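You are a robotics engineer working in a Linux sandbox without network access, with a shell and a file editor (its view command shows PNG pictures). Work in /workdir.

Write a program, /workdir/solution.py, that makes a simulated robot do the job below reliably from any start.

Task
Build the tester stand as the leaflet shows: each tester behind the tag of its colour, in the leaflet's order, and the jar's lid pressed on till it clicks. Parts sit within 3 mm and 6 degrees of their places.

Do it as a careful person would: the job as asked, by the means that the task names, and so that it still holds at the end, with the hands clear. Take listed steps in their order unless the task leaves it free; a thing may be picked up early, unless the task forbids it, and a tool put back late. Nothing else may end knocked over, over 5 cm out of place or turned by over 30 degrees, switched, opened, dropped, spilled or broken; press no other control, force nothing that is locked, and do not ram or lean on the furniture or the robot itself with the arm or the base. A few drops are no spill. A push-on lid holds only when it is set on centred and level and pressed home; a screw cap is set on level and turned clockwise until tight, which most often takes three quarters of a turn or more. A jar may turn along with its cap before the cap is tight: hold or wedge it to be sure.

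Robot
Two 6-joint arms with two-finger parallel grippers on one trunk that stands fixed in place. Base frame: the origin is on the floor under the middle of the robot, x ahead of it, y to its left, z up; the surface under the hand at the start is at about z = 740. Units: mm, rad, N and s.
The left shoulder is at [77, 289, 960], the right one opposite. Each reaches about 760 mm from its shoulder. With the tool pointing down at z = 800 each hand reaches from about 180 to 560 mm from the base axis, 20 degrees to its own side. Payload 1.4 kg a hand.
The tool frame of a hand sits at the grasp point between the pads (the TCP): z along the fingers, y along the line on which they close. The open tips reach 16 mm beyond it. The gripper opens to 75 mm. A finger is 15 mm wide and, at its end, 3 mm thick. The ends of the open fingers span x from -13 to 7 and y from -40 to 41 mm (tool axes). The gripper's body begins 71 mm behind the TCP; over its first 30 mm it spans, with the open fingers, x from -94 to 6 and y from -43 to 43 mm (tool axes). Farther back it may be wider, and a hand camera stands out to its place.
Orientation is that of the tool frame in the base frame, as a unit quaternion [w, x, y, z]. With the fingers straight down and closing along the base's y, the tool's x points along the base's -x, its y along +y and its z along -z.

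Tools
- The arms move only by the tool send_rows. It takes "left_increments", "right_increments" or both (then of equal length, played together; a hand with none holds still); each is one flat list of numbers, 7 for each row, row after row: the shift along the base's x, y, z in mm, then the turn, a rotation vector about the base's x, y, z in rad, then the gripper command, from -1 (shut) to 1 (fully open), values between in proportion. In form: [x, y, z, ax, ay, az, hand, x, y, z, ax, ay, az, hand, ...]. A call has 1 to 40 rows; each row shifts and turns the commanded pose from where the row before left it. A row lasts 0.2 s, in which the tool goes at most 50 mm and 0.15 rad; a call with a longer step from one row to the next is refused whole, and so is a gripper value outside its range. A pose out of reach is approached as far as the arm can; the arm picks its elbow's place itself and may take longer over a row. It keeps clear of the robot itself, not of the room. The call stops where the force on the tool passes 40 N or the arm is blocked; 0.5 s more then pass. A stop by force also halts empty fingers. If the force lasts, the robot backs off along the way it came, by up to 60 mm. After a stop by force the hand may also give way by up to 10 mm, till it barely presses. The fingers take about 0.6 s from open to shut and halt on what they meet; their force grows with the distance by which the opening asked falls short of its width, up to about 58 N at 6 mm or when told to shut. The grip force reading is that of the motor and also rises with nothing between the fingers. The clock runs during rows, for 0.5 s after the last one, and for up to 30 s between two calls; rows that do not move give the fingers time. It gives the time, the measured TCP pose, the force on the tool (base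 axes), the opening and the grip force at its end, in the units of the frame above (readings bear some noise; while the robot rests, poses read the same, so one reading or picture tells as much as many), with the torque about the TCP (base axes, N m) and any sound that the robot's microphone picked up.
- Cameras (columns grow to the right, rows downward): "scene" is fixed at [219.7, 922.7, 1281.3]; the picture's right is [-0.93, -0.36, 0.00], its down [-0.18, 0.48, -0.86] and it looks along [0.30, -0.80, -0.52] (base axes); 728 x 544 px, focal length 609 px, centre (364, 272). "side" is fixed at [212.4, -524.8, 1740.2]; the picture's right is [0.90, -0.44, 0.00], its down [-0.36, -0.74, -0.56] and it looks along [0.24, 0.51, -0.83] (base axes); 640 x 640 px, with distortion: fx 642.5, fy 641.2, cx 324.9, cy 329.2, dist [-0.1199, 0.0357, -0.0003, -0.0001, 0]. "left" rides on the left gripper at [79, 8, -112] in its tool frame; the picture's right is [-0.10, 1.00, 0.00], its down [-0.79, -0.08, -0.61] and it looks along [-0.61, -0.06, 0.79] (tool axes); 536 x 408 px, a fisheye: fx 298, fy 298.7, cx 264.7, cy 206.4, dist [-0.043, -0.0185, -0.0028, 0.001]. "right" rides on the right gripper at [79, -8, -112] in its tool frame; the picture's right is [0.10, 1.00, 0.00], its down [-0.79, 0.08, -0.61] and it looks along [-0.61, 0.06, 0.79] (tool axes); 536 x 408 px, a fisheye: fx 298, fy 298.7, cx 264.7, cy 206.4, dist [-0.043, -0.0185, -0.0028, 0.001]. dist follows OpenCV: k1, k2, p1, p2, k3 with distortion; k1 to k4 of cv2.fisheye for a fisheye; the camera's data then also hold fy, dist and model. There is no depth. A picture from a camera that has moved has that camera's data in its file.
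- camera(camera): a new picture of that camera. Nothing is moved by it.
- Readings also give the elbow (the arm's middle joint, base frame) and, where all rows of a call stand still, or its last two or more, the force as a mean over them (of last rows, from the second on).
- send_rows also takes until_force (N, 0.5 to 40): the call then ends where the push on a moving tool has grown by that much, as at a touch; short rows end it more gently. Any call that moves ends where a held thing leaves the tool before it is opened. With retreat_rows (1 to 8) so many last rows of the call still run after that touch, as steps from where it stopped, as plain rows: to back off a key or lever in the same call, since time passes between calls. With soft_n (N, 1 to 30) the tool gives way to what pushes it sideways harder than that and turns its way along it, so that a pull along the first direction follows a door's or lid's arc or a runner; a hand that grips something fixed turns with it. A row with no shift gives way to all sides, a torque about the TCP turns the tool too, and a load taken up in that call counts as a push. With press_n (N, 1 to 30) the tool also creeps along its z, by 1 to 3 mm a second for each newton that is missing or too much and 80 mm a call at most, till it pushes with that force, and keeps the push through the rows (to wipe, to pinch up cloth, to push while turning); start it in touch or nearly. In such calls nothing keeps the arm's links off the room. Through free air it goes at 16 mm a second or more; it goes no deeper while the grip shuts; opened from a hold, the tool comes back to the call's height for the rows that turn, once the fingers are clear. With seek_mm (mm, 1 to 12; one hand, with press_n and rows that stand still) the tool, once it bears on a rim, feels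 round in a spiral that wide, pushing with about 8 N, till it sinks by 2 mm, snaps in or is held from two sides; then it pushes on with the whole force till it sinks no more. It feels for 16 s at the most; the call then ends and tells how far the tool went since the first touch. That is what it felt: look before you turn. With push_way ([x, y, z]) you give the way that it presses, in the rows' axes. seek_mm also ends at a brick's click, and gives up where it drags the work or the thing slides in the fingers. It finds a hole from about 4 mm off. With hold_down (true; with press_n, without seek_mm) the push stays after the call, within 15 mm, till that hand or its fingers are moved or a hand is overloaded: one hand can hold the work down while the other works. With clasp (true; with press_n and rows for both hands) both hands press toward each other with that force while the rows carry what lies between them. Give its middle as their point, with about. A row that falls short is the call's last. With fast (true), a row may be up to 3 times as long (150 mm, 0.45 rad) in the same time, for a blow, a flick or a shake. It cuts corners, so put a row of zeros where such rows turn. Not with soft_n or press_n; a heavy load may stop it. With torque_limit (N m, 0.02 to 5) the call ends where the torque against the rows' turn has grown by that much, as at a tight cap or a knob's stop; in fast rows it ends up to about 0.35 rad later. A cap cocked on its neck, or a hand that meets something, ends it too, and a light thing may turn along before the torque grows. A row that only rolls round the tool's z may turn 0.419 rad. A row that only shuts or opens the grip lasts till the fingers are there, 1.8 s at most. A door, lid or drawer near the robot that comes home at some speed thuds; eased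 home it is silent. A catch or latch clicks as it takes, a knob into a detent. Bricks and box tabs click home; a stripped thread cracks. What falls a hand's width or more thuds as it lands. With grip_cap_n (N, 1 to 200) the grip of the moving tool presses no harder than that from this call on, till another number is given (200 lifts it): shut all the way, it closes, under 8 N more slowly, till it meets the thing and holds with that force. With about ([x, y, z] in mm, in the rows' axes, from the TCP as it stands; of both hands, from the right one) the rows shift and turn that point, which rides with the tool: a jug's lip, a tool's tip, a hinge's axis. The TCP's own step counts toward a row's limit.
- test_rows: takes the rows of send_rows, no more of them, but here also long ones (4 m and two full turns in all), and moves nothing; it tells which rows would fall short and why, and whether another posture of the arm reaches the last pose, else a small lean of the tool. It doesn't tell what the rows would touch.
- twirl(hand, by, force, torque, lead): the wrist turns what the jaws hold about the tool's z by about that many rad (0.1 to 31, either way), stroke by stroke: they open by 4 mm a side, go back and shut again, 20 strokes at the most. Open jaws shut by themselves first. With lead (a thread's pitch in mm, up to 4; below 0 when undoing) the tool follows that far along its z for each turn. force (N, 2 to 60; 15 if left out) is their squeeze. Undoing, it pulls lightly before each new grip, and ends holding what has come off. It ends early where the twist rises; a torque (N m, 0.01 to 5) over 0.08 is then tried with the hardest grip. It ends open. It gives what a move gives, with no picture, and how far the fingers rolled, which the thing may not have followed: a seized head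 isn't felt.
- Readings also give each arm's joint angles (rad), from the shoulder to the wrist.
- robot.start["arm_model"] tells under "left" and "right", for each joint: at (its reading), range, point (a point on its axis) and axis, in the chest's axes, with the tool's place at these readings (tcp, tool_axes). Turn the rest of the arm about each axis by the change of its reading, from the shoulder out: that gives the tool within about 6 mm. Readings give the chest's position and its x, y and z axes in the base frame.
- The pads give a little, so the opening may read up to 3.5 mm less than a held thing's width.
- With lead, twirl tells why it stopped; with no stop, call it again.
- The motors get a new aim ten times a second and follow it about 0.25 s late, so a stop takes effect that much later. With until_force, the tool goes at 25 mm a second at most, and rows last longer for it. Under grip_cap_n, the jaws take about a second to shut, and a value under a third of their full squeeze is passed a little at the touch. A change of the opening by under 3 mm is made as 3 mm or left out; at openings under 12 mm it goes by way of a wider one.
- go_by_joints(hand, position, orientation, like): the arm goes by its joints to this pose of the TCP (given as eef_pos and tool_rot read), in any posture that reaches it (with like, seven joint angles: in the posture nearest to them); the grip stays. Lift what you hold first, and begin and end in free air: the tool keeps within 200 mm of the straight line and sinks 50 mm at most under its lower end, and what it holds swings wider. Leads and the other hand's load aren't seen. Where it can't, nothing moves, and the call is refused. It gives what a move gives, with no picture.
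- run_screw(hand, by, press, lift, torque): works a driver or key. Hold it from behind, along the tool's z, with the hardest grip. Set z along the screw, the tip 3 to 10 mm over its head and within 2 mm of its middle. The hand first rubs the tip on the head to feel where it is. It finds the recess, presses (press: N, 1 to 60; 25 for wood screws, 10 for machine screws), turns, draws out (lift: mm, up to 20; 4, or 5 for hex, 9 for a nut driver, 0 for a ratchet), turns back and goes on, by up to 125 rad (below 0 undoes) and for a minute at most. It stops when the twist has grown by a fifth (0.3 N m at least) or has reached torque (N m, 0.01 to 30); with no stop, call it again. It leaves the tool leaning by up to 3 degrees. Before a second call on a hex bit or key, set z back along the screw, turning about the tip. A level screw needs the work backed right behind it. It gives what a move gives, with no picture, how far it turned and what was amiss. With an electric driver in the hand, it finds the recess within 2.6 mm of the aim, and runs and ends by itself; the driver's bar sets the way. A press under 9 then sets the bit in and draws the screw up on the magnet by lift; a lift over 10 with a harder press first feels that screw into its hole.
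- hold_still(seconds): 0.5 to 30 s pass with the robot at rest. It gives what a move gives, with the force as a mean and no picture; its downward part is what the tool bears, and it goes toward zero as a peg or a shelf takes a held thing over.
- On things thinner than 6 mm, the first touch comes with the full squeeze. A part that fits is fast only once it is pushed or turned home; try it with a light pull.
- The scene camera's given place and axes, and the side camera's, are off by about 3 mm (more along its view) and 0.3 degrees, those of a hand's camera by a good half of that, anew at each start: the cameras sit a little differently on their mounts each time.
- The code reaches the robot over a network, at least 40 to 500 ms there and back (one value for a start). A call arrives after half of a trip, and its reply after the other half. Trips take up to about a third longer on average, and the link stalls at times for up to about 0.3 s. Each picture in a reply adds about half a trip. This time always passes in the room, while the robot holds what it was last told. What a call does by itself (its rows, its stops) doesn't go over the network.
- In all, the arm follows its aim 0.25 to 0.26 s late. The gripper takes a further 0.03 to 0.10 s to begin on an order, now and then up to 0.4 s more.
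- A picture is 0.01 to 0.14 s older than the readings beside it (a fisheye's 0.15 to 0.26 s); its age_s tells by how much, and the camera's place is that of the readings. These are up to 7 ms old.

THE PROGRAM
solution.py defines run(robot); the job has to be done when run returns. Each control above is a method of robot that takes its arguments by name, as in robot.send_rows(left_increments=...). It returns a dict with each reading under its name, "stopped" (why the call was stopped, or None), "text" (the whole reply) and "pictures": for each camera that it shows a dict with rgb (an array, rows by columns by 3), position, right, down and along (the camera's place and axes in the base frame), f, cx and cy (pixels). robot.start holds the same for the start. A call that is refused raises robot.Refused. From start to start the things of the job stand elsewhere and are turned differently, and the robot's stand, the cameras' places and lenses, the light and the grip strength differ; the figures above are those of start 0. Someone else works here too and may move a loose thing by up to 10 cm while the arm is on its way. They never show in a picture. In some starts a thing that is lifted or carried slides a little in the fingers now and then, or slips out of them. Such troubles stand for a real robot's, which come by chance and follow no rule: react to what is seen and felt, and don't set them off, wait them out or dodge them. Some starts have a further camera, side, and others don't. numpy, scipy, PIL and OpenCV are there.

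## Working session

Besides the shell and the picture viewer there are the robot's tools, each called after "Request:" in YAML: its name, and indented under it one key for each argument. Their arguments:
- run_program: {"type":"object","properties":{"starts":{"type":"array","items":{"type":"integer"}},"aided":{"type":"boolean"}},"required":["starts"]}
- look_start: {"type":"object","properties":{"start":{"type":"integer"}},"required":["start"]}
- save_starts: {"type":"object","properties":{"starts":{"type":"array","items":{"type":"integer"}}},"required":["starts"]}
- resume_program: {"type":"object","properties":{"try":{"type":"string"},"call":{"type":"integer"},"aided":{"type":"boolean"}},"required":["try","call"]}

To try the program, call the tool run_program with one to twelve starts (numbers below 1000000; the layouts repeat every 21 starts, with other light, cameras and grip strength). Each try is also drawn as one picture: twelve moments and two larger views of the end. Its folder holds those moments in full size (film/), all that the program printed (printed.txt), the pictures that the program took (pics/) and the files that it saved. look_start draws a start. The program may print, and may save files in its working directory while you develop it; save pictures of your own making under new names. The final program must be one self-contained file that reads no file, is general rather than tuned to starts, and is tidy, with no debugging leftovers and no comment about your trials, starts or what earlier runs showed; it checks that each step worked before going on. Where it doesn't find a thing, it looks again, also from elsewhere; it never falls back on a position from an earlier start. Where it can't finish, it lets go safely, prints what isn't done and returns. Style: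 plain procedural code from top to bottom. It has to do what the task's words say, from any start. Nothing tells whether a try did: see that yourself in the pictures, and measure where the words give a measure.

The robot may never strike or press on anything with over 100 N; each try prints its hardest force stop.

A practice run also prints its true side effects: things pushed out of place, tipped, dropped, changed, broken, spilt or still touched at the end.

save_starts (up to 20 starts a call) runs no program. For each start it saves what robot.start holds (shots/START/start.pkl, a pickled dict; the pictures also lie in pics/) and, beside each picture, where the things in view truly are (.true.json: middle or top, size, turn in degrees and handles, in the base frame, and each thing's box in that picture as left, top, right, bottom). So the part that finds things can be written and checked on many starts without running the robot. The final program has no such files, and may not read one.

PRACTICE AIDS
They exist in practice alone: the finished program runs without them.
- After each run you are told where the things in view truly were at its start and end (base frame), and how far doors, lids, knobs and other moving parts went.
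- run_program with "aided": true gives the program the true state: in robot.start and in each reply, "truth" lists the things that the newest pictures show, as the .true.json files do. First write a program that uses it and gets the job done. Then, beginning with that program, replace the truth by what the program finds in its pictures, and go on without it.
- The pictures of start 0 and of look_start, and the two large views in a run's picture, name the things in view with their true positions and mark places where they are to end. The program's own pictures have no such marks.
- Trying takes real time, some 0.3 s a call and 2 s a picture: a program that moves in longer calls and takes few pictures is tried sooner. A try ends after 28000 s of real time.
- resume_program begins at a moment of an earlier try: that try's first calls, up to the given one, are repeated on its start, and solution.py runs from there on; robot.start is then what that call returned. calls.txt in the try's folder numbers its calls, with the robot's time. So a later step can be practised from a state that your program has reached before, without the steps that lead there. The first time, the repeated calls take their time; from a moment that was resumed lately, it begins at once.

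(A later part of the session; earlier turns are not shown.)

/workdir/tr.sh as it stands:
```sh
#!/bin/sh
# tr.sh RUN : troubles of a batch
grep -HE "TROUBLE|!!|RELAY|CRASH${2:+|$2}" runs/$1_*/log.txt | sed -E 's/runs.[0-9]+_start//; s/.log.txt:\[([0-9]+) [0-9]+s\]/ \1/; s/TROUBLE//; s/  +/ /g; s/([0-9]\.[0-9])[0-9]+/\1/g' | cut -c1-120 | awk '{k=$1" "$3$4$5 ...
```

Request:
run_program:
  starts: [50,51,52,53,54,55,56,57]

```text
start 50: the program ran to its end; ended at 2421 s after 472 calls; force stops 1, the hardest at 40 N; side effects: none; picture: runs/067_start50/film.png
truly, at the start (base frame, mm): pink stone plinth middle [536.0, 120.0, 750.0], turned 100.0 degrees; stepped side middle [617.0, 469.0, 825.0], turned -4.0 degrees; stepped side middle [660.0, 466.0, 825.0], turned -4.0 degrees; wooden step middle [430.0, 427.0, 754.0], turned -94.0 degrees; wooden step middle [506.0, 422.0, 754.0], turned -94.0 degrees; name board middle [568.0, 417.0, 778.0], turned -94.0 degrees; red scent tag middle [476.0, -118.0, 763.0], turned -91.0 degrees; red tester middle [589.0, -190.0, 784.0], turned -91.0 degrees; orange scent tag middle [474.0, -257.0, 763.0], turned -91.0 degrees; orange tester middle [650.0, -121.0, 784.0], turned -91.0 degrees; yellow scent tag middle [436.0, -117.0, 763.0], turned -91.0 degrees; yellow tester middle [649.0, -191.0, 784.0], turned -91.0 degrees; green scent tag middle [475.0, -188.0, 763.0], turned -91.0 degrees; green tester middle [588.0, -259.0, 784.0], turned -91.0 degrees; blue scent tag middle [434.0, -257.0, 763.0], turned -91.0 degrees; blue tester middle [648.0, -261.0, 784.0], turned -91.0 degrees
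truly, at the end (base frame, mm): pink stone plinth middle [396.0, 125.0, 750.0], turned -37.0 degrees; stepped side middle [489.0, 90.0, 825.0], turned -37.0 degrees; stepped side middle [337.0, 205.0, 826.0], turned -37.0 degrees; wooden step middle [409.0, 174.0, 806.0], turned -7.0 degrees; wooden step middle [392.0, 119.0, 798.0], turned -37.0 degrees; name board middle [567.0, 417.0, 778.0], turned -94.0 degrees; red scent tag middle [476.0, -118.0, 763.0], turned -91.0 degrees; red tester middle [589.0, -190.0, 784.0], turned -91.0 degrees; orange scent tag middle [474.0, -257.0, 763.0], turned -91.0 degrees; orange tester middle [650.0, -121.0, 784.0], turned -91.0 degrees; yellow scent tag middle [436.0, -117.0, 763.0], turned -91.0 degrees; yellow tester middle [649.0, -191.0, 784.0], turned -91.0 degrees; green scent tag middle [475.0, -188.0, 763.0], turned -91.0 degrees; green tester middle [588.0, -259.0, 784.0], turned -91.0 degrees; blue scent tag middle [434.0, -257.0, 763.0], turned -91.0 degrees; blue tester middle [648.0, -261.0, 784.0], turned -91.0 degrees
Trying again, as DROPPED side 1.
Trying again, as the side 1 is not where it was.
Trying again, as DROPPED step 1.
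Trying again, as the left hand was stopped on its way.
Trying again, as DROPPED step 2.
Stopped, as the step 2 cannot be found. Not done: step 2, board, tag red, tag orange, tag yellow, tag green, tag blue, tag purple, tester red, tester orange, tester yellow, tester green, tester blue, tester purple, cup, jar, lid, last check.

start 51: the program ran to its end; ended at 1560 s after 328 calls; force stops 0; side effects: none; picture: runs/067_start51/film.png
truly, at the start (base frame, mm): pink stone plinth middle [527.0, 28.0, 750.0], turned -41.0 degrees; stepped side middle [583.0, 449.0, 825.0], turned 9.0 degrees; stepped side middle [625.0, 456.0, 825.0], turned 9.0 degrees; wooden step middle [410.0, 367.0, 754.0], turned -81.0 degrees; wooden step middle [485.0, 378.0, 754.0], turned -81.0 degrees; name board middle [547.0, 388.0, 778.0], turned -81.0 degrees; red scent tag middle [465.0, -205.0, 763.0], turned -90.0 degrees; red tester middle [579.0, -275.0, 784.0], turned -90.0 degrees; orange scent tag middle [465.0, -345.0, 763.0], turned -90.0 degrees; orange tester middle [639.0, -205.0, 784.0], turned -90.0 degrees; yellow scent tag middle [425.0, -205.0, 763.0], turned -90.0 degrees; yellow tester middle [639.0, -275.0, 784.0], turned -90.0 degrees; green scent tag middle [465.0, -275.0, 763.0], turned -90.0 degrees; green tester middle [579.0, -345.0, 784.0], turned -90.0 degrees; blue scent tag middle [425.0, -345.0, 763.0], turned -90.0 degrees; blue tester middle [639.0, -345.0, 784.0], turned -90.0 degrees
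truly, at the end (base frame, mm): pink stone plinth middle [410.0, 61.0, 750.0], turned -34.0 degrees; stepped side middle [505.0, 32.0, 825.0], turned -34.0 degrees; stepped side middle [348.0, 137.0, 825.0], turned -34.0 degrees; wooden step middle [260.0, 134.0, 761.0], turned -85.0 degrees; wooden step middle [407.0, 56.0, 798.0], turned -34.0 degrees; name board middle [547.0, 388.0, 778.0], turned -81.0 degrees; red scent tag middle [465.0, -205.0, 763.0], turned -90.0 degrees; red tester middle [579.0, -275.0, 784.0], turned -90.0 degrees; orange scent tag middle [465.0, -345.0, 763.0], turned -90.0 degrees; orange tester middle [639.0, -205.0, 784.0], turned -90.0 degrees; yellow scent tag middle [425.0, -205.0, 763.0], turned -90.0 degrees; yellow tester middle [639.0, -275.0, 784.0], turned -90.0 degrees; green scent tag middle [465.0, -275.0, 763.0], turned -90.0 degrees; green tester middle [579.0, -345.0, 784.0], turned -90.0 degrees; blue scent tag middle [425.0, -345.0, 763.0], turned -90.0 degrees; blue tester middle [639.0, -345.0, 784.0], turned -90.0 degrees
Trying again, as the fingers missed the plinth.
Trying again, as DROPPED side 1.
Trying again, as DROPPED step 1.
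Trying again, as the left hand was stopped on its way.
Trying again, as DROPPED step 2.
Stopped, as the step 2 cannot be found. Not done: step 2, board, tag red, tag orange, tag yellow, tag green, tag blue, tag purple, tester red, tester orange, tester yellow, tester green, tester blue, tester purple, cup, jar, lid, last check.

start 52: the program ran to its end; ended at 1205 s after 428 calls; force stops 0; side effects: none; picture: runs/067_start52/film.png
truly, at the start (base frame, mm): pink stone plinth middle [485.0, 118.0, 750.0], turned -2.0 degrees; stepped side middle [621.0, 481.0, 825.0], turned 2.0 degrees; stepped side middle [664.0, 483.0, 825.0], turned 2.0 degrees; wooden step middle [441.0, 419.0, 754.0], turned -88.0 degrees; wooden step middle [516.0, 422.0, 754.0], turned -88.0 degrees; name board middle [578.0, 425.0, 778.0], turned -88.0 degrees; red scent tag middle [469.0, -136.0, 763.0], turned -91.0 degrees; red tester middle [582.0, -208.0, 784.0], turned -91.0 degrees; orange scent tag middle [467.0, -276.0, 763.0], turned -91.0 degrees; orange tester middle [643.0, -139.0, 784.0], turned -91.0 degrees; yellow scent tag middle [429.0, -135.0, 763.0], turned -91.0 degrees; yellow tester middle [642.0, -209.0, 784.0], turned -91.0 degrees; green scent tag middle [468.0, -206.0, 763.0], turned -91.0 degrees; green tester middle [581.0, -278.0, 784.0], turned -91.0 degrees; blue scent tag middle [427.0, -275.0, 763.0], turned -91.0 degrees; blue tester middle [641.0, -279.0, 784.0], turned -91.0 degrees
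truly, at the end (base frame, mm): pink stone plinth middle [388.0, 102.0, 750.0], turned -36.0 degrees; stepped side middle [481.0, 68.0, 825.0], turned -36.0 degrees; stepped side middle [328.0, 180.0, 825.0], turned -36.0 degrees; wooden step middle [383.0, 96.0, 798.0], turned -36.0 degrees; wooden step middle [413.0, 137.0, 832.0], turned -36.0 degrees; name board middle [434.0, 164.0, 905.0], turned -36.0 degrees; red scent tag middle [469.0, -136.0, 763.0], turned -91.0 degrees; red tester middle [582.0, -208.0, 784.0], turned -91.0 degrees; orange scent tag middle [467.0, -276.0, 763.0], turned -91.0 degrees; orange tester middle [643.0, -139.0, 784.0], turned -91.0 degrees; yellow scent tag middle [429.0, -135.0, 763.0], turned -91.0 degrees; yellow tester middle [642.0, -209.0, 784.0], turned -91.0 degrees; green scent tag middle [468.0, -206.0, 763.0], turned -91.0 degrees; green tester middle [581.0, -278.0, 784.0], turned -91.0 degrees; blue scent tag middle [427.0, -275.0, 763.0], turned -91.0 degrees; blue tester middle [641.0, -279.0, 784.0], turned -91.0 degrees
Trying again, as DROPPED side 1.
Trying again, as the step 1 slipped out of the fingers.
Trying again, as DROPPED step 1.
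Trying again, as the step 1 slipped out of the fingers.
Trying again, as DROPPED step 2.
Trying again, as the fingers missed the board.
Stopped, as this practice ends after the frame. Not done: tag red, tag orange, tag yellow, tag green, tag blue, tag purple, tester red, tester orange, tester yellow, tester green, tester blue, tester purple, cup, jar, lid, last check.

start 53: the program ran to its end; ended at 778 s after 312 calls; force stops 0; side effects: none; picture: runs/067_start53/film.png
truly, at the start (base frame, mm): pink stone plinth middle [542.0, 142.0, 750.0], turned -96.0 degrees; stepped side middle [620.0, 476.0, 825.0], turned -3.0 degrees; stepped side middle [663.0, 474.0, 825.0], turned -3.0 degrees; wooden step middle [307.0, 339.0, 748.0], turned -69.0 degrees; wooden step middle [475.0, 415.0, 754.0], turned -83.0 degrees; name board middle [572.0, 423.0, 778.0], turned -93.0 degrees; red scent tag middle [469.0, -129.0, 763.0], turned -91.0 degrees; red tester middle [582.0, -202.0, 784.0], turned -91.0 degrees; orange scent tag middle [466.0, -269.0, 763.0], turned -91.0 degrees; orange tester middle [643.0, -133.0, 784.0], turned -91.0 degrees; yellow scent tag middle [429.0, -129.0, 763.0], turned -91.0 degrees; yellow tester middle [642.0, -203.0, 784.0], turned -91.0 degrees; green scent tag middle [468.0, -199.0, 763.0], turned -91.0 degrees; green tester middle [580.0, -272.0, 784.0], turned -91.0 degrees; blue scent tag middle [426.0, -269.0, 763.0], turned -91.0 degrees; blue tester middle [640.0, -273.0, 784.0], turned -91.0 degrees
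truly, at the end (base frame, mm): pink stone plinth middle [412.0, 107.0, 750.0], turned -49.0 degrees; stepped side middle [496.0, 54.0, 825.0], turned -49.0 degrees; stepped side middle [371.0, 197.0, 825.0], turned -49.0 degrees; wooden step middle [407.0, 102.0, 798.0], turned -49.0 degrees; wooden step middle [445.0, 135.0, 832.0], turned -49.0 degrees; name board middle [471.0, 158.0, 905.0], turned -49.0 degrees; red scent tag middle [469.0, -129.0, 763.0], turned -91.0 degrees; red tester middle [582.0, -202.0, 784.0], turned -91.0 degrees; orange scent tag middle [466.0, -269.0, 763.0], turned -91.0 degrees; orange tester middle [643.0, -133.0, 784.0], turned -91.0 degrees; yellow scent tag middle [429.0, -129.0, 763.0], turned -91.0 degrees; yellow tester middle [642.0, -203.0, 784.0], turned -91.0 degrees; green scent tag middle [468.0, -199.0, 763.0], turned -91.0 degrees; green tester middle [580.0, -272.0, 784.0], turned -91.0 degrees; blue scent tag middle [426.0, -269.0, 763.0], turned -91.0 degrees; blue tester middle [640.0, -273.0, 784.0], turned -91.0 degrees
Trying again, as DROPPED step 1.
Trying again, as DROPPED step 2.
Trying again, as DROPPED board.
Stopped, as this practice ends after the frame. Not done: tag red, tag orange, tag yellow, tag green, tag blue, tag purple, tester red, tester orange, tester yellow, tester green, tester blue, tester purple, cup, jar, lid, last check.

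start 54: the program ran to its end; ended at 669 s after 271 calls; force stops 0; side effects: none; picture: runs/067_start54/film.png
truly, at the start (base frame, mm): pink stone plinth middle [479.0, 122.0, 750.0], turned -58.0 degrees; stepped side middle [578.0, 504.0, 825.0], turned -4.0 degrees; stepped side middle [620.0, 501.0, 825.0], turned -4.0 degrees; wooden step middle [391.0, 462.0, 754.0], turned -94.0 degrees; wooden step middle [467.0, 456.0, 754.0], turned -94.0 degrees; name board middle [529.0, 452.0, 778.0], turned -94.0 degrees; red scent tag middle [484.0, -121.0, 763.0], turned -91.0 degrees; red tester middle [596.0, -194.0, 784.0], turned -91.0 degrees; orange scent tag middle [481.0, -261.0, 763.0], turned -91.0 degrees; orange tester middle [658.0, -125.0, 784.0], turned -91.0 degrees; yellow scent tag middle [444.0, -121.0, 763.0], turned -91.0 degrees; yellow tester middle [656.0, -195.0, 784.0], turned -91.0 degrees; green scent tag middle [482.0, -191.0, 763.0], turned -91.0 degrees; green tester middle [595.0, -264.0, 784.0], turned -91.0 degrees; blue scent tag middle [441.0, -261.0, 763.0], turned -91.0 degrees; blue tester middle [655.0, -265.0, 784.0], turned -91.0 degrees
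truly, at the end (base frame, mm): pink stone plinth middle [411.0, 141.0, 750.0], turned -46.0 degrees; stepped side middle [498.0, 92.0, 825.0], turned -46.0 degrees; stepped side middle [366.0, 229.0, 825.0], turned -46.0 degrees; wooden step middle [443.0, 171.0, 832.0], turned -46.0 degrees; wooden step middle [407.0, 137.0, 798.0], turned -46.0 degrees; name board middle [468.0, 195.0, 905.0], turned -46.0 degrees; red scent tag middle [484.0, -121.0, 763.0], turned -91.0 degrees; red tester middle [596.0, -194.0, 784.0], turned -91.0 degrees; orange scent tag middle [481.0, -261.0, 763.0], turned -91.0 degrees; orange tester middle [658.0, -125.0, 784.0], turned -91.0 degrees; yellow scent tag middle [444.0, -121.0, 763.0], turned -91.0 degrees; yellow tester middle [656.0, -195.0, 784.0], turned -91.0 degrees; green scent tag middle [482.0, -191.0, 763.0], turned -91.0 degrees; green tester middle [595.0, -264.0, 784.0], turned -91.0 degrees; blue scent tag middle [441.0, -261.0, 763.0], turned -91.0 degrees; blue tester middle [655.0, -265.0, 784.0], turned -91.0 degrees
Trying again, as DROPPED side 2.
Trying again, as DROPPED step 1.
Trying again, as DROPPED step 2.
Stopped, as this practice ends after the frame. Not done: tag red, tag orange, tag yellow, tag green, tag blue, tag purple, tester red, tester orange, tester yellow, tester green, tester blue, tester purple, cup, jar, lid, last check.

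start 55: the program ran to its end; ended at 1069 s after 411 calls; force stops 0; side effects: none; picture: runs/067_start55/film.png
truly, at the start (base frame, mm): pink stone plinth middle [481.0, 27.0, 750.0], turned 179.0 degrees; stepped side middle [633.0, 417.0, 825.0], turned 0.0 degrees; stepped side middle [676.0, 417.0, 825.0], turned 0.0 degrees; wooden step middle [291.0, 267.0, 748.0], turned 105.0 degrees; wooden step middle [526.0, 363.0, 754.0], turned -90.0 degrees; name board middle [588.0, 362.0, 778.0], turned -90.0 degrees; red scent tag middle [475.0, -214.0, 763.0], turned -92.0 degrees; red tester middle [586.0, -289.0, 784.0], turned -92.0 degrees; orange scent tag middle [469.0, -354.0, 763.0], turned -92.0 degrees; orange tester middle [648.0, -221.0, 784.0], turned -92.0 degrees; yellow scent tag middle [435.0, -213.0, 763.0], turned -92.0 degrees; yellow tester middle [646.0, -291.0, 784.0], turned -92.0 degrees; green scent tag middle [472.0, -284.0, 763.0], turned -92.0 degrees; green tester middle [583.0, -359.0, 784.0], turned -92.0 degrees; blue scent tag middle [429.0, -353.0, 763.0], turned -92.0 degrees; blue tester middle [643.0, -361.0, 784.0], turned -92.0 degrees
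truly, at the end (base frame, mm): pink stone plinth middle [405.0, 40.0, 750.0], turned -46.0 degrees; stepped side middle [491.0, -8.0, 825.0], turned -46.0 degrees; stepped side middle [359.0, 128.0, 825.0], turned -46.0 degrees; wooden step middle [435.0, 71.0, 832.0], turned -46.0 degrees; wooden step middle [400.0, 36.0, 798.0], turned -46.0 degrees; name board middle [460.0, 95.0, 905.0], turned -46.0 degrees; red scent tag middle [475.0, -214.0, 763.0], turned -92.0 degrees; red tester middle [586.0, -289.0, 784.0], turned -92.0 degrees; orange scent tag middle [469.0, -354.0, 763.0], turned -92.0 degrees; orange tester middle [648.0, -221.0, 784.0], turned -92.0 degrees; yellow scent tag middle [435.0, -213.0, 763.0], turned -92.0 degrees; yellow tester middle [646.0, -291.0, 784.0], turned -92.0 degrees; green scent tag middle [472.0, -284.0, 763.0], turned -92.0 degrees; green tester middle [583.0, -359.0, 784.0], turned -92.0 degrees; blue scent tag middle [429.0, -353.0, 763.0], turned -92.0 degrees; blue tester middle [643.0, -361.0, 784.0], turned -92.0 degrees
Trying again, as DROPPED step 1.
Trying again, as the step 2 is not where it was.
Trying again, as DROPPED step 2.
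Trying again, as the step 2 slipped out of the fingers.
Trying again, as DROPPED board.
Stopped, as this practice ends after the frame. Not done: tag red, tag orange, tag yellow, tag green, tag blue, tag purple, tester red, tester orange, tester yellow, tester green, tester blue, tester purple, cup, jar, lid, last check.

start 56: the program ran to its end; ended at 2183 s after 468 calls; force stops 0; side effects: none; picture: runs/067_start56/film.png
truly, at the start (base frame, mm): pink stone plinth middle [557.0, 97.0, 750.0], turned -170.0 degrees; stepped side middle [610.0, 440.0, 825.0], turned 0.0 degrees; stepped side middle [653.0, 440.0, 825.0], turned 0.0 degrees; wooden step middle [309.0, 270.0, 748.0], turned 87.0 degrees; wooden step middle [503.0, 385.0, 754.0], turned -90.0 degrees; name board middle [565.0, 385.0, 778.0], turned -90.0 degrees; red scent tag middle [469.0, -157.0, 763.0], turned -92.0 degrees; red tester middle [581.0, -230.0, 784.0], turned -92.0 degrees; orange scent tag middle [464.0, -296.0, 763.0], turned -92.0 degrees; orange tester middle [643.0, -162.0, 784.0], turned -92.0 degrees; yellow scent tag middle [429.0, -155.0, 763.0], turned -92.0 degrees; yellow tester middle [640.0, -232.0, 784.0], turned -92.0 degrees; green scent tag middle [467.0, -226.0, 763.0], turned -92.0 degrees; green tester middle [578.0, -300.0, 784.0], turned -92.0 degrees; blue scent tag middle [424.0, -295.0, 763.0], turned -92.0 degrees; blue tester middle [638.0, -302.0, 784.0], turned -92.0 degrees
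truly, at the end (base frame, mm): pink stone plinth middle [419.0, 68.0, 750.0], turned -52.0 degrees; stepped side middle [499.0, 11.0, 825.0], turned -52.0 degrees; stepped side middle [383.0, 161.0, 825.0], turned -52.0 degrees; wooden step middle [432.0, 78.0, 829.0], turned -52.0 degrees; wooden step middle [413.0, 64.0, 798.0], turned -52.0 degrees; name board middle [565.0, 385.0, 778.0], turned -90.0 degrees; red scent tag middle [469.0, -157.0, 763.0], turned -92.0 degrees; red tester middle [581.0, -230.0, 784.0], turned -92.0 degrees; orange scent tag middle [464.0, -296.0, 763.0], turned -92.0 degrees; orange tester middle [643.0, -162.0, 784.0], turned -92.0 degrees; yellow scent tag middle [429.0, -155.0, 763.0], turned -92.0 degrees; yellow tester middle [640.0, -232.0, 784.0], turned -92.0 degrees; green scent tag middle [467.0, -226.0, 763.0], turned -92.0 degrees; green tester middle [578.0, -300.0, 784.0], turned -92.0 degrees; blue scent tag middle [424.0, -295.0, 763.0], turned -92.0 degrees; blue tester middle [638.0, -302.0, 784.0], turned -92.0 degrees
Trying again, as the fingers missed the plinth.
Trying again, as DROPPED side 2.
Trying again, as DROPPED step 1.
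Trying again, as the left hand was stopped on its way.
Trying again, as DROPPED step 2.
Trying again, as the step 2 lies out of reach.
Stopped, as the step 2 cannot be found. Not done: step 2, board, tag red, tag orange, tag yellow, tag green, tag blue, tag purple, tester red, tester orange, tester yellow, tester green, tester blue, tester purple, cup, jar, lid, last check.

start 57: the program ran to its end; ended at 1295 s after 193 calls; force stops 0; side effects: none; picture: runs/067_start57/film.png
truly, at the start (base frame, mm): pink stone plinth middle [497.0, 123.0, 750.0], turned -92.0 degrees; stepped side middle [623.0, 492.0, 825.0], turned 1.0 degrees; stepped side middle [666.0, 493.0, 825.0], turned 1.0 degrees; wooden step middle [442.0, 433.0, 754.0], turned -89.0 degrees; wooden step middle [518.0, 435.0, 754.0], turned -89.0 degrees; name board middle [580.0, 436.0, 778.0], turned -89.0 degrees; red scent tag middle [481.0, -107.0, 763.0], turned -93.0 degrees; red tester middle [591.0, -183.0, 784.0], turned -93.0 degrees; orange scent tag middle [473.0, -247.0, 763.0], turned -93.0 degrees; orange tester middle [655.0, -116.0, 784.0], turned -93.0 degrees; yellow scent tag middle [441.0, -105.0, 763.0], turned -93.0 degrees; yellow tester middle [651.0, -186.0, 784.0], turned -93.0 degrees; green scent tag middle [477.0, -177.0, 763.0], turned -93.0 degrees; green tester middle [587.0, -253.0, 784.0], turned -93.0 degrees; blue scent tag middle [433.0, -245.0, 763.0], turned -93.0 degrees; blue tester middle [647.0, -256.0, 784.0], turned -93.0 degrees
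truly, at the end (base frame, mm): pink stone plinth middle [401.0, 125.0, 750.0], turned -54.0 degrees; stepped side middle [482.0, 61.0, 825.0], turned -54.0 degrees; stepped side middle [368.0, 218.0, 825.0], turned -54.0 degrees; wooden step middle [442.0, 433.0, 754.0], turned -89.0 degrees; wooden step middle [273.0, 90.0, 762.0], turned -30.0 degrees; name board middle [580.0, 436.0, 778.0], turned -89.0 degrees; red scent tag middle [481.0, -107.0, 763.0], turned -93.0 degrees; red tester middle [591.0, -183.0, 784.0], turned -93.0 degrees; orange scent tag middle [473.0, -247.0, 763.0], turned -93.0 degrees; orange tester middle [655.0, -116.0, 784.0], turned -93.0 degrees; yellow scent tag middle [441.0, -105.0, 763.0], turned -93.0 degrees; yellow tester middle [651.0, -186.0, 784.0], turned -93.0 degrees; green scent tag middle [477.0, -177.0, 763.0], turned -93.0 degrees; green tester middle [587.0, -253.0, 784.0], turned -93.0 degrees; blue scent tag middle [433.0, -245.0, 763.0], turned -93.0 degrees; blue tester middle [647.0, -256.0, 784.0], turned -93.0 degrees
Trying again, as DROPPED step 1.
Stopped, as the step 1 cannot be found. Not done: step 1, step 2, board, tag red, tag orange, tag yellow, tag green, tag blue, tag purple, tester red, tester orange, tester yellow, tester green, tester blue, tester purple, cup, jar, lid, last check.
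```

```bash
cd /workdir; ./tr.sh 067 "GAVE|REFOUND|DROP AT" | grep -v DROPPED | sed -E 's/ None$//; s/REFOUND/RF/'
```

```text
50 23 !! None ["left hand out of reach, approached as far as the arm can: row 16 (row 16: the arm would meet the robot's
50 192 DROP AT side 1 [604. 469. 879.]
50 220 RF side 1 True [581. 479. 802.] 44.0 175.0
50 226 the side 1 is not where it was
50 250 RF side 1 True [563. 469. 820.] 44.0 -4.0
50 326 DROP AT step 1 [393. 128. 968.]
50 346 RF step 1 True [303. 42. 757.] 27.0 -40.0
50 347 !! stopped in row 23 (right hand): the force on the tool passed its limit at 40 N (the readings are from after th
50 348 the left hand was stopped on its way
50 362 !! None ['right hand out of reach, approached as far as the arm can: row 26 (row 26: the arm would meet the other
50 394 DROP AT step 2 [383. 178. 967.]
50 470 RF step 2 False [382. 178. 943.] 1.0 -38.0
50 470 GAVE UP step 2 the step 2 cannot be found
51 26 the fingers missed the plinth
51 76 DROP AT side 1 [514. 32. 924.]
51 85 RF side 1 True [568. -39. 754.] 97.0 144.0
51 188 DROP AT step 1 [408. 64. 961.]
51 197 RF step 1 True [333. -69. 747.] 0.0 -18.0
51 198 !! None ['left hand out of reach, approached as far as the arm can: row 20 (row 20: the arm would meet the other 
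51 199 the left hand was stopped on its way
51 213 !! None ["right hand out of reach, approached as far as the arm can: row 20 (row 20: the arm would meet the robot
51 247 DROP AT step 2 [329. 156. 962.]
51 326 RF step 2 False [329. 155. 947.] 3.0 -34.0
51 326 GAVE UP step 2 the step 2 cannot be found
52 62 DROP AT side 1 [560. 150. 936.]
52 70 RF side 1 True [685. 162. 743.] 90.0 -173.0
52 181 !! stopped in row 6 (left hand): the held thing left the tool; the commanded pose is now the measured one []
52 181 the step 1 slipped out of the fingers
52 187 RF step 1 True [446. 421. 754.] 0.0 -88.0
52 201 DROP AT step 1 [434. 418. 875.]
52 207 RF step 1 True [435. 417. 757.] 5.0 -88.0
52 219 !! stopped in row 1 (left hand): the held thing left the tool; the commanded pose is now the measured one []
52 220 the step 1 slipped out of the fingers
52 236 RF step 1 True [434. 417. 757.] 5.0 -88.0
52 283 DROP AT step 2 [376. 311. 967.]
52 289 RF step 2 True [358. 312. 763.] 91.0 -55.0
52 380 the fingers missed the board
53 126 DROP AT step 1 [404. 163. 963.]
53 134 RF step 1 True [374. 122. 768.] 1.0 -14.0
53 179 DROP AT step 2 [357. 389. 960.]
53 186 RF step 2 True [353. 391. 756.] 14.0 -77.0
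53 232 DROP AT board [552. 425. 865.]
53 239 RF board True [512. 428. 749.] 90.0 -92.0
54 46 !! None ["right hand out of reach, approached as far as the arm can: row 7 (row 7: the arm would meet the robot's 
54 96 DROP AT side 2 [372. 228. 922.]
54 112 RF side 2 True [362. 235. 825.] 5.0 -46.0
54 157 DROP AT step 1 [468. 454. 957.]
54 163 RF step 1 True [468. 456. 754.] 0.0 -93.0
54 204 DROP AT step 2 [436. 254. 961.]
54 211 RF step 2 True [502. 305. 757.] 5.0 -44.0
55 210 DROP AT step 1 [435. 337. 961.]
55 217 RF step 1 True [435. 338. 759.] 1.0 -87.0
55 250 the step 2 is not where it was
55 256 RF step 2 True [242. 317. 749.] 0.0 105.0
55 295 DROP AT step 2 [362. 431. 989.]
55 301 RF step 2 True [352. 431. 757.] 3.0 -1.0
55 313 !! stopped in row 6 (left hand): the held thing left the tool; the commanded pose is now the measured one []
55 313 the step 2 slipped out of the fingers
55 319 RF step 2 True [352. 429. 756.] 3.0 -1.0
55 364 DROP AT board [458. 97. 961.]
55 380 RF board True [461. 102. 916.] 3.0 -46.0
56 56 the fingers missed the plinth
56 213 DROP AT side 2 [424. 170. 943.]
56 220 RF side 2 True [466. 106. 764.] 90.0 102.0
56 299 DROP AT step 1 [413. 61. 960.]
56 312 RF step 1 True [337. -12. 758.] 29.0 -54.0
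56 313 !! None ['left hand out of reach, approached as far as the arm can: row 9 (row 9: the arm would meet the other ar
56 314 the left hand was stopped on its way
56 327 !! None ['right hand out of reach, approached as far as the arm can: row 10 (row 10: the arm would meet the other
56 358 DROP AT step 2 [448. 94. 899.]
56 383 RF step 2 True [489. 131. 764.] 82.0 129.0
56 383 the step 2 lies out of reach
56 466 RF step 2 False [489. 131. 764.] 82.0 129.0
56 466 GAVE UP step 2 the step 2 cannot be found
57 110 DROP AT step 1 [404. 137. 962.]
57 191 RF step 1 False [404. 138. 948.] 4.0 -56.0
57 191 GAVE UP step 1 the step 1 cannot be found
```

```bash
cd /workdir && ls src bak | head -60 && wc -l src/*.py && grep -n "def take" -A60 src/*.py | head -150
```

```text
bak:
rel_1.py
rel_2.py
rel_3.py
src_a
src_b
src_c
src_d
src_e
src_f
src_g
src_h
src_i
src_j
src_k
src_l
src_m
src_n

src:
dev.py
p1_geo.py
p2_model.py
p3_sight.py
p4_arm.py
p5_find.py
p6_plan.py
p7_hand.py
p8_drag.py
p9_job.py
   113 src/dev.py
   214 src/p1_geo.py
   230 src/p2_model.py
   393 src/p3_sight.py
   322 src/p4_arm.py
   360 src/p5_find.py
   359 src/p6_plan.py
   363 src/p7_hand.py
   178 src/p8_drag.py
    66 src/p9_job.py
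  2598 total
src/p4_arm.py:109:def take_readings(reply):
src/p4_arm.py-110-    ROBOT['reply'] = reply
src/p4_arm.py-111-    if any(sound in str(reply.get('heard')) for sound in ('snap', 'click')):
src/p4_arm.py-112-        ROBOT['clicked'] = True
src/p4_arm.py-113-    for hand, arm in ARM.items():
src/p4_arm.py-114-        w, *v = reply[hand + '_tool_rot']
src/p4_arm.py-115-        arm['pose'] = pose(reply[hand + '_eef_pos'], rot(2 * np.arctan2(norm(v), w) * unit(v)))
src/p4_arm.py-116-        angles = np.array(reply[hand + '_joint angles'])[JOINTS]
src/p4_arm.py-117-        arm['read'] = solve(hand, mount_error(hand) @ arm['pose'], angles, arm['stops'])[0]
src/p4_arm.py-118-        arm['opening'] = reply[hand + '_opening']
src/p4_arm.py-119-
src/p4_arm.py-120-
src/p4_arm.py-121-def connect(robot):
src/p4_arm.py-122-    """Sets up the arms and the cameras from the first readings."""
src/p4_arm.py-123-    start = robot.start
src/p4_arm.py-124-    ROBOT.update(link=robot, fixed=[camera for camera in start['pictures'] if camera not in HANDS])
src/p4_arm.py-125-    chest = pose(start['chest position'], np.array(start['chest axes']).T)
src/p4_arm.py-126-    for hand in HANDS:
src/p4_arm.py-127-        model = start['arm_model'][hand]
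src/p4_arm.py-128-        u, _, v = np.linalg.svd(np.array(model['tool_axes']).T)
src/p4_arm.py-129-        ARM[hand] = dict(
src/p4_arm.py-130-            chest=chest, tool=pose(model['tcp'], u @ v), base=apply(chest, model['point'][0]),
src/p4_arm.py-131-            axis=unit(np.array(model['axis'])[JOINTS]), point=np.array(model['point'])[JOINTS],
src/p4_arm.py-132-            at=np.array(model['at'])[JOINTS], range=np.array(model['range'])[JOINTS].T,
src/p4_arm.py-133-            sag=np.zeros(6), lag=np.array([4.5, 15.5, 6, 7, 9, 6]) / 1000, grip=1.0)
src/p4_arm.py-134-        ARM[hand]['stops'] = ARM[hand]['range'] + [[-0.2], [0.2]]
src/p4_arm.py-135-        put('mount ' + hand, None, chest, spread(12, 12, 12, 0.01, 0.01, 0.01))
src/p4_arm.py-136-        put(hand, None, np.zeros(6), np.diag(np.radians([1.2, 0.7, 0.7, 3, 3, 3]) ** 2))
src/p4_arm.py-137-    take_readings(start)
src/p4_arm.py-138-    for hand, arm in ARM.items():
src/p4_arm.py-139-        arm.update(command=arm['pose'], looked=arm['read'])
src/p4_arm.py-140-        constrain((twist(shift(*-arm['pose'][:3, 3])) @ leverage(hand))[:3], np.zeros(3), [6, 6, 6])
src/p4_arm.py-141-    for camera, pic in start['pictures'].items():
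src/p4_arm.py-142-        if camera in HANDS:
src/p4_arm.py-143-            ARM[camera]['bracket'] = inv(ARM[camera]['pose']) @ camera_pose(pic)
src/p4_arm.py-144-            put('camera ' + camera, camera, ARM[camera]['bracket'], spread(2, 2, 2, 0.25, 0.25, 0.25))
src/p4_arm.py-145-            fit(dict(pic, node='camera ' + camera), [camera + ' +', camera + ' -'])
src/p4_arm.py-146-        else:
src/p4_arm.py-147-            put('camera ' + camera, None, camera_pose(pic), spread(3, 3, 5, 0.35, 0.35, 0.35))
src/p4_arm.py-148-
src/p4_arm.py-149-
src/p4_arm.py-150-def check_hold(hand):
src/p4_arm.py-151-    """Notes when what the hand held has slipped out. The cup may then still hang by its strips."""
src/p4_arm.py-152-    arm, name = ARM[hand], held(hand)
src/p4_arm.py-153-    if not name or arm['opening'] > 0.8 * arm['hold'] - 0.5:
src/p4_arm.py-154-        return
src/p4_arm.py-155-    if name == 'cup' and arm['opening'] > 10:
src/p4_arm.py-156-        NODES[name]['T'] = NODES[name]['T'] @ shift(z=inv(NODES[name]['T'])[2, 3] - 74)
src/p4_arm.py-157-        loosen(name, spread(2, 2, 8, 4, 4, 1))
src/p4_arm.py-158-        arm['hold'], ROBOT['makeshift'] = arm['opening'], True
src/p4_arm.py-159-        raise Trouble('the cup has slid down to its strips')
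src/p4_arm.py-160-    note_fallen(name)
src/p4_arm.py-161-    raise Trouble(f'the {name} slipped out of the fingers')
src/p4_arm.py-162-
src/p4_arm.py-163-
src/p4_arm.py-164-def last_aim(reply, aims):
src/p4_arm.py-165-    """The pose that a hand is left commanded to after rows that led through these aims."""
src/p4_arm.py-166-    short = re.search(r'row (\d+): .*?short by ([\d.]+) mm and ([\d.]+) rad', reply['text'])
src/p4_arm.py-167-    if not short:
src/p4_arm.py-168-        return aims[-1]
src/p4_arm.py-169-    end, before = aims[int(short[1])], aims[int(short[1]) - 1]
--
src/p7_hand.py:168:def take(hand, name, daring):
src/p7_hand.py-169-    """Gets a part into a hand. One that lies awkwardly is lifted in whatever way works, and gripped anew."""
src/p7_hand.py-170-    if not holder_of(name):
src/p7_hand.py-171-        ease, *way = choose_grasp(hand, name, daring)
src/p7_hand.py-172-        log('ease', round(ease, 1))
src/p7_hand.py-173-        ROBOT['makeshift'] = ease < (-30 if kind_of(name) in PLATES and where(name)[2, 2] > 0.9 else 3 * daring - 8)
src/p7_hand.py-174-        if ROBOT['makeshift']:
src/p7_hand.py-175-            way = choose_rescue(hand, name, daring)
src/p7_hand.py-176-            park(other(way[0]))
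src/p7_hand.py-177-        pick(name, *way)
src/p7_hand.py-178-    if not well_held(hand, name):
src/p7_hand.py-179-        regrip(hand, name)
src/p7_hand.py-180-        ROBOT['makeshift'] = False
src/p7_hand.py-181-        park(other(hand))
src/p7_hand.py-182-        park(hand)
src/p7_hand.py-183-
src/p7_hand.py-184-
src/p7_hand.py-185-def unsteady_frame(degrees):
src/p7_hand.py-186-    """The sides have play in their slots, and the whole frame can lean with them."""
src/p7_hand.py-187-    mode = np.zeros(len(BELIEF['cov']))
src/p7_hand.py-188-    for name in FRAME:
src/p7_hand.py-189-        if NODES[name]['parent'] == 'plinth':
src/p7_hand.py-190-            mode[NODES[name]['states']] = sway(name), 0, 0, 0, kind_of(name) == 'side', 0
src/p7_hand.py-191-            loosen(name, spread(0.1, 0.05, 0.02, 0.02, 0.2 * (kind_of(name) == 'side'), 0.02))
src/p7_hand.py-192-    BELIEF['cov'] += np.outer(mode, mode) * np.radians(degrees) ** 2
src/p7_hand.py-193-
src/p7_hand.py-194-
src/p7_hand.py-195-def note_seated(name):
src/p7_hand.py-196-    """Puts a part in its seat, with the play that it has there."""
src/p7_hand.py-197-    wobble = dict(tag=2.0, tester=1.5, cup=1.0, jar=1.0).get(kind_of(name), 0.2)
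src/p7_hand.py-198-    put(name, BASES[name], inv(where(BASES[name])) @ seat_of(name),
src/p7_hand.py-199-        spread(0.4, 0.3, 0.1, wobble, 0.3 + wobble / 2, 0.3), True)
src/p7_hand.py-200-
src/p7_hand.py-201-
src/p7_hand.py-202-def tool_for(name, W):
src/p7_hand.py-203-    return W @ turn(z=ROBOT['spin']) @ inv(NODES[name]['T'])
src/p7_hand.py-204-
src/p7_hand.py-205-
src/p7_hand.py-206-def play(hand, name, keys):
src/p7_hand.py-207-    """Leads a held part through keys: rows, pose, force and the point it acts at (seat's axes)."""
src/p7_hand.py-208-    seat, poses, forces, points = seat_of(name), [], [], []
src/p7_hand.py-209-    last = (where(name) @ turn(z=-ROBOT['spin']), np.zeros(3), np.array(keys[0][3], float))
src/p7_hand.py-210-    for rows, W, force, point in keys:
src/p7_hand.py-211-        for f in np.arange(1, rows + 1) / rows:
src/p7_hand.py-212-            poses.append(blend(last[0], W, f))
src/p7_hand.py-213-            forces.append(seat[:3, :3] @ (last[1] + f * (force - last[1])))
src/p7_hand.py-214-            points.append(apply(poses[-1], last[2] + f * (point - last[2])))
src/p7_hand.py-215-        last = W, np.array(force, float), np.array(point, float)
src/p7_hand.py-216-    path = joint_path(hand, [tool_for(name, W) for W in poses])
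src/p7_hand.py-217-    return drive(hand, path, [spring(hand, *row) for row in zip(path, forces, points)])
src/p7_hand.py-218-
src/p7_hand.py-219-
src/p7_hand.py-220-def seat_error(name):
src/p7_hand.py-221-    return inv(seat_of(name)) @ where(name) @ turn(z=-ROBOT['spin'])
src/p7_hand.py-222-
src/p7_hand.py-223-
src/p7_hand.py-224-def proud(name):
src/p7_hand.py-225-    """How far (mm) the highest part of a thing's foot is above its seat."""
src/p7_hand.py-226-    form = NODES[name]['shape']
src/p7_hand.py-227-    foot = form['skin'][form['skin'][:, 2] < form['low'][2] + 0.1]
src/p7_hand.py-228-    return apply(seat_error(name), foot)[:, 2].max() - form['low'][2]
```

```bash
cd /workdir && cat src/p9_job.py && sed -n 1,168p src/p7_hand.py
```

```text
# ----------------------------------------------------------------- the job

def build(hand, name):
    """Puts one part in its place, starting again from wherever a trouble leaves it."""
    for attempt in range(10):
        find_lost(BASES[name], name)
        try:
            take(hand, name, min(attempt, 3))
            insert(hand, name, attempt > 0)
            release(hand, name)
            return
        except Trouble as why:
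            log('TROUBLE', why)
            print(f'Trying again, as {why}.')
    raise Trouble(f'the {name} could not be put in its place')


def survey():
    for name in [name for name, node in NODES.items() if node['lost']]:
        find(name)


def inspect():
    """Looks over the finished stand, and puts right the loose parts that have left their places."""
    points = apply(where('plinth'), list(itertools.product((-84, 0, 84), (-40, 45), (40, 100))))
    for hand in HANDS:
        watch(hand, points, stay=0)
    unsteady_frame(2)
    pics = [look(hand) for hand in HANDS]
    for name, hand, _, _ in build_order():
        if kind_of(name) in ('tag', 'tester', 'cup'):
            seen = max(fit(pic, [name]) for pic in pics)
            log('inspect', name, round(seen, 2))
            if seen < 0.6 and not sits(hand, name):
                build(hand, name)


def withdraw():
    """Sets down whatever is still held and takes the hands clear."""
    for hand in HANDS:
        try:
            if held(hand):
                set_down(hand, hand, held(hand))
            park(hand)
        except (Trouble, ROBOT['link'].Refused) as why:
            print(f'The {hand} hand could not be taken clear: {why}.')


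def run(robot):
    connect(robot)
    declare_things()
    left_to_do = ['plinth', *BASES, 'last check']
    try:
        survey()
        bring_plinth()
        left_to_do.remove('plinth')
        for name, hand, _, _ in build_order():
            build(hand, name)
            left_to_do.remove(name)
        inspect()
        print('The tester stand is built.')
    except (Trouble, robot.Refused, np.linalg.LinAlgError) as why:
        print(f'Stopped, as {why}. Not done: {", ".join(left_to_do)}.')
    withdraw()


# ---------------------------------------------------------------- handling

def view_merit(hand, T, points, busy, slant):
    """How well a hand at T sees points past the balls of the busy arm; slant is the cost of a flat view."""
    q, miss = solve(hand, T)
    if miss > 1 or slack(hand, q) < 0.1:
        return -10.0
    balls, C = arm_balls(hand, q), T @ NODES['camera ' + hand]['T']
    room = min(gap(balls, obstacles(), 40), ball_gap(balls, busy) - 25)
    rays, ranges, centres = unit(points - C[:3, 3]), norm(points - C[:3, 3]), busy[:, :3] - C[:3, 3]
    along = rays @ centres.T
    hidden = ((norm(centres) ** 2 - along ** 2 < busy[:, 3] ** 2) & (along < ranges[:, None] - 10)).any(1)
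    fingers = [(SHAPES['finger +'], T @ shift(y=37)), (SHAPES['finger -'], T @ shift(y=-37)), (SHAPES['palm'], T)]
    hidden |= cast(FURNITURE + on_table() + fingers, C[:3, 3], rays)[0] < ranges - 10
    hidden |= (abs(rays @ C[:3, 0]) > 0.68) | (abs(rays @ C[:3, 1]) > 0.58)
    return 1 - hidden.mean() - ranges.mean() / 700 - slant * (1 + rays[:, 2].mean()) + min(room - 35, 0) / 15


def watch(hand, points, busy_poses=(), stay=0.12, slant=0.0):
    """Puts a free hand where its camera sees points, clear of the other hand's poses.

    Stay is the worth of not moving; below zero, it asks for a view from another side.
    """
    worker, middle = other(hand), points.mean(0)
    sight = unit(middle - where('camera ' + hand)[:3, 3])
    stances = [solve(worker, T)[0] for T in busy_poses] or [joints(worker)]
    busy = np.vstack([arm_balls(worker, q, load=False) for q in stances])
    options = [(view_merit(hand, where(hand), points, busy, slant) + stay, None)]
    for off, tilt, far in itertools.product(range(-60, 61, 20), (0, 15, 30, 45), (220, 280, 350, 430)):
        T = pointing(bearing(hand, middle) + off, tilt)
        T[:3, 3] = middle - apply(T, NODES['camera ' + hand]['T'][:3, 3] + far * unit([-0.27, 0, 1]))
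        change = min(0.5, norm(sight - T[:3, :3] @ unit([-0.27, 0, 1])))
        options.append((view_merit(hand, T, points, busy, slant) + change * (stay < 0), T))
    for _, T in sorted(options, key=lambda option: -option[0])[:8]:
        spare, path = (0, []) if T is None else route(hand, T)
        log('watch', hand, round(_, 2), None if T is None else six(T), round(spare))
        if spare > -6:
            if path:
                drive(hand, path)
            break
    if ARM[hand]['opening'] < 70:
        set_fingers(hand, 75)


def grip(hand, name, grasp, opening, width, hover=18):
    """Closes the fingers gently on a thing; grasp is the tool's pose in the thing's frame."""
    travel(hand, backed_off(where(name) @ grasp, hover + 25))
    seen = expect(hand, name)
    if abs(ARM[hand]['opening'] - opening) > 2:
        set_fingers(hand, opening)
    glide(hand, backed_off(where(name) @ grasp, hover))
    seen |= expect(hand, name)
    settle(hand, backed_off(where(name) @ grasp, hover))
    log('over', name, (inv(where(name) @ grasp) @ where(hand))[1, 3].round(1))
    if abs((inv(where(name) @ grasp) @ where(hand))[1, 3]) > 7:
        glide(hand, backed_off(where(hand), 35), 8)
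        raise Trouble(f'the fingers do not come over the {name}')
    glide(hand, where(name) @ grasp, 6)
    if name != 'plinth':
        look(hand, name, SHIFTS[:2])
    if settle(hand, where(name) @ grasp, 3.5, 2):
        rows = [joints(hand)] * 4
        if kind_of(name) in PLATES and not holder_of(name) and width > 10 and where(name)[2, 2] < 0.75:
            drive(hand, rows, [spring(hand, rows[0], -force * UP) for force in (2, 3.5, 4.5, 4.5)])
            send(hand, [ARM[hand]['aim']] * 2, [-1, -1], grip_cap_n=14)
        else:
            set_fingers(hand, 0, grip_cap_n=14)
    log('shut', six(inv(where(name) @ grasp) @ where(hand)), ARM[hand]['opening'])
    ARM[hand]['hold'] = ARM[hand]['opening']
    if not max(1.0, width - 4) < ARM[hand]['hold'] < width + 2:
        let_go(hand, opening)
        loosen(name, freedom(name, 4))
        NODES[name]['lost'] = not seen and not holder_of(name)
        raise Trouble(f'the fingers missed the {name}')


def squeeze(hand):
    set_fingers(hand, 0, grip_cap_n=200)


def let_go(hand, opening):
    set_fingers(hand, opening)
    glide(hand, backed_off(where(hand), 50), 8)


def squared(name, grasp):
    """Notes that the fingers have centred and squared a part."""
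    A = twist(grasp)
    H, E = np.zeros((3, len(BELIEF['cov']))), NODES[name]['T'] @ grasp
    loosen(name, A @ spread(0.5, 1 + abs(E[1, 3]) / 2, 0.5, 3, 1, 2) @ A.T)
    H[:, NODES[name]['states']] = twist(inv(grasp))[[1, 3, 5]]
    constrain(H, -np.r_[E[1, 3], rotvec(E[:3, :3])[[0, 2]]], [0.4, 0.012, 0.03])


HOVER = dict(side=30, step=22, board=38, tag=22, tester=28, cup=35, jar=30, lid=18)


def pick(name, hand, grasp, aside, width):
    kind = kind_of(name)
    log('PICK', hand, name, grasp[:3, 3], np.degrees(np.arccos(-grasp[2, 2])).round(), width, aside[1,3])
    askew = solve(hand, shift(z=10) @ where(name) @ grasp)[1] > 5
    grip(hand, name, grasp @ aside, width + PICK_ROOM, width, HOVER[kind])
    hang(name, hand)
    if not askew:
        squeeze(hand)
    glide(hand, shift(z=ENTRY[kind][3] + 14) @ where(hand), 5)
    if askew:
        squeeze(hand)
    squared(name, grasp)


def set_down(holder, hand, name):
    """Stands a held part on the table or a tray, where a hand can take it on."""
    W = choose_place(holder, hand, name)
    log('SET DOWN', holder, six(W))
    ROBOT['spin'] = picking(holder, name, W, inv(NODES[name]['T']), ARM[holder]['hold'])[1]
    travel(holder, tool_for(name, shift(z=35) @ W))
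    look(holder, name, SHIFTS)
    glide(holder, tool_for(name, shift(z=5) @ W), 6)
    settle(holder, tool_for(name, shift(z=5) @ W), 2, 2)
    play(holder, name, [(5, W, -1.5 * UP, (0, 0, 0)), (2, W, -1.5 * UP, (0, 0, 0))])
    set_fingers(holder, 0)
    floor = next((tray for tray in STOCK if W[2, 3] > TABLE and over(tray, W[None, :2, 3])[0]), None)
    W = shift(*where(name)[:2, 3], W[2, 3]) @ turn(z=yaw_of(where(name)))
    put(name, floor, inv(where(floor)) @ W, on_surface(3, 2))
    let_go(holder, ARM[holder]['hold'] + PLACE_ROOM + 2)


def hand_over(name, W, grasp, width):
    """Passes a part to the other hand, which takes it at the pose W with a grasp."""
    giver = holder_of(name)
    taker = other(giver)
    log('HAND OVER', giver, six(W), six(grasp))
    park(taker)
    travel(giver, W @ inv(NODES[name]['T']))
    look(giver, name, SHIFTS)
    grip(taker, name, grasp, width + PICK_ROOM, width)
    hang(name, taker)
    squeeze(taker)
    let_go(giver, ARM[giver]['hold'] + PICK_ROOM)
    squared(name, grasp)
    look(giver, name, SHIFTS)


def regrip(hand, name):
    """Changes the hold on a part for one that suits its place: by way of the table, or else of the other hand."""
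    for _ in range(5):
        if can_stand(name, inv(NODES[name]['T'])):
            park(other(holder_of(name)))
            set_down(holder_of(name), hand, name)
            park(other(hand))
            pick(name, *choose_grasp(hand, name, 0)[1:])
            return
        W, hold, last = next_hand_over(hand, name)
        hand_over(name, W, *hold)
        if last:
            return
    raise Trouble(f'the hold on the {name} does not get better')


def well_held(hand, name):
    """Whether a hand holds a part by a grasp that was meant for its place, and still reaches that place."""
    return held(hand) and not ROBOT['makeshift'] and placing(hand, name, inv(NODES[name]['T']))[0] > -20


def take(hand, name, daring):
```

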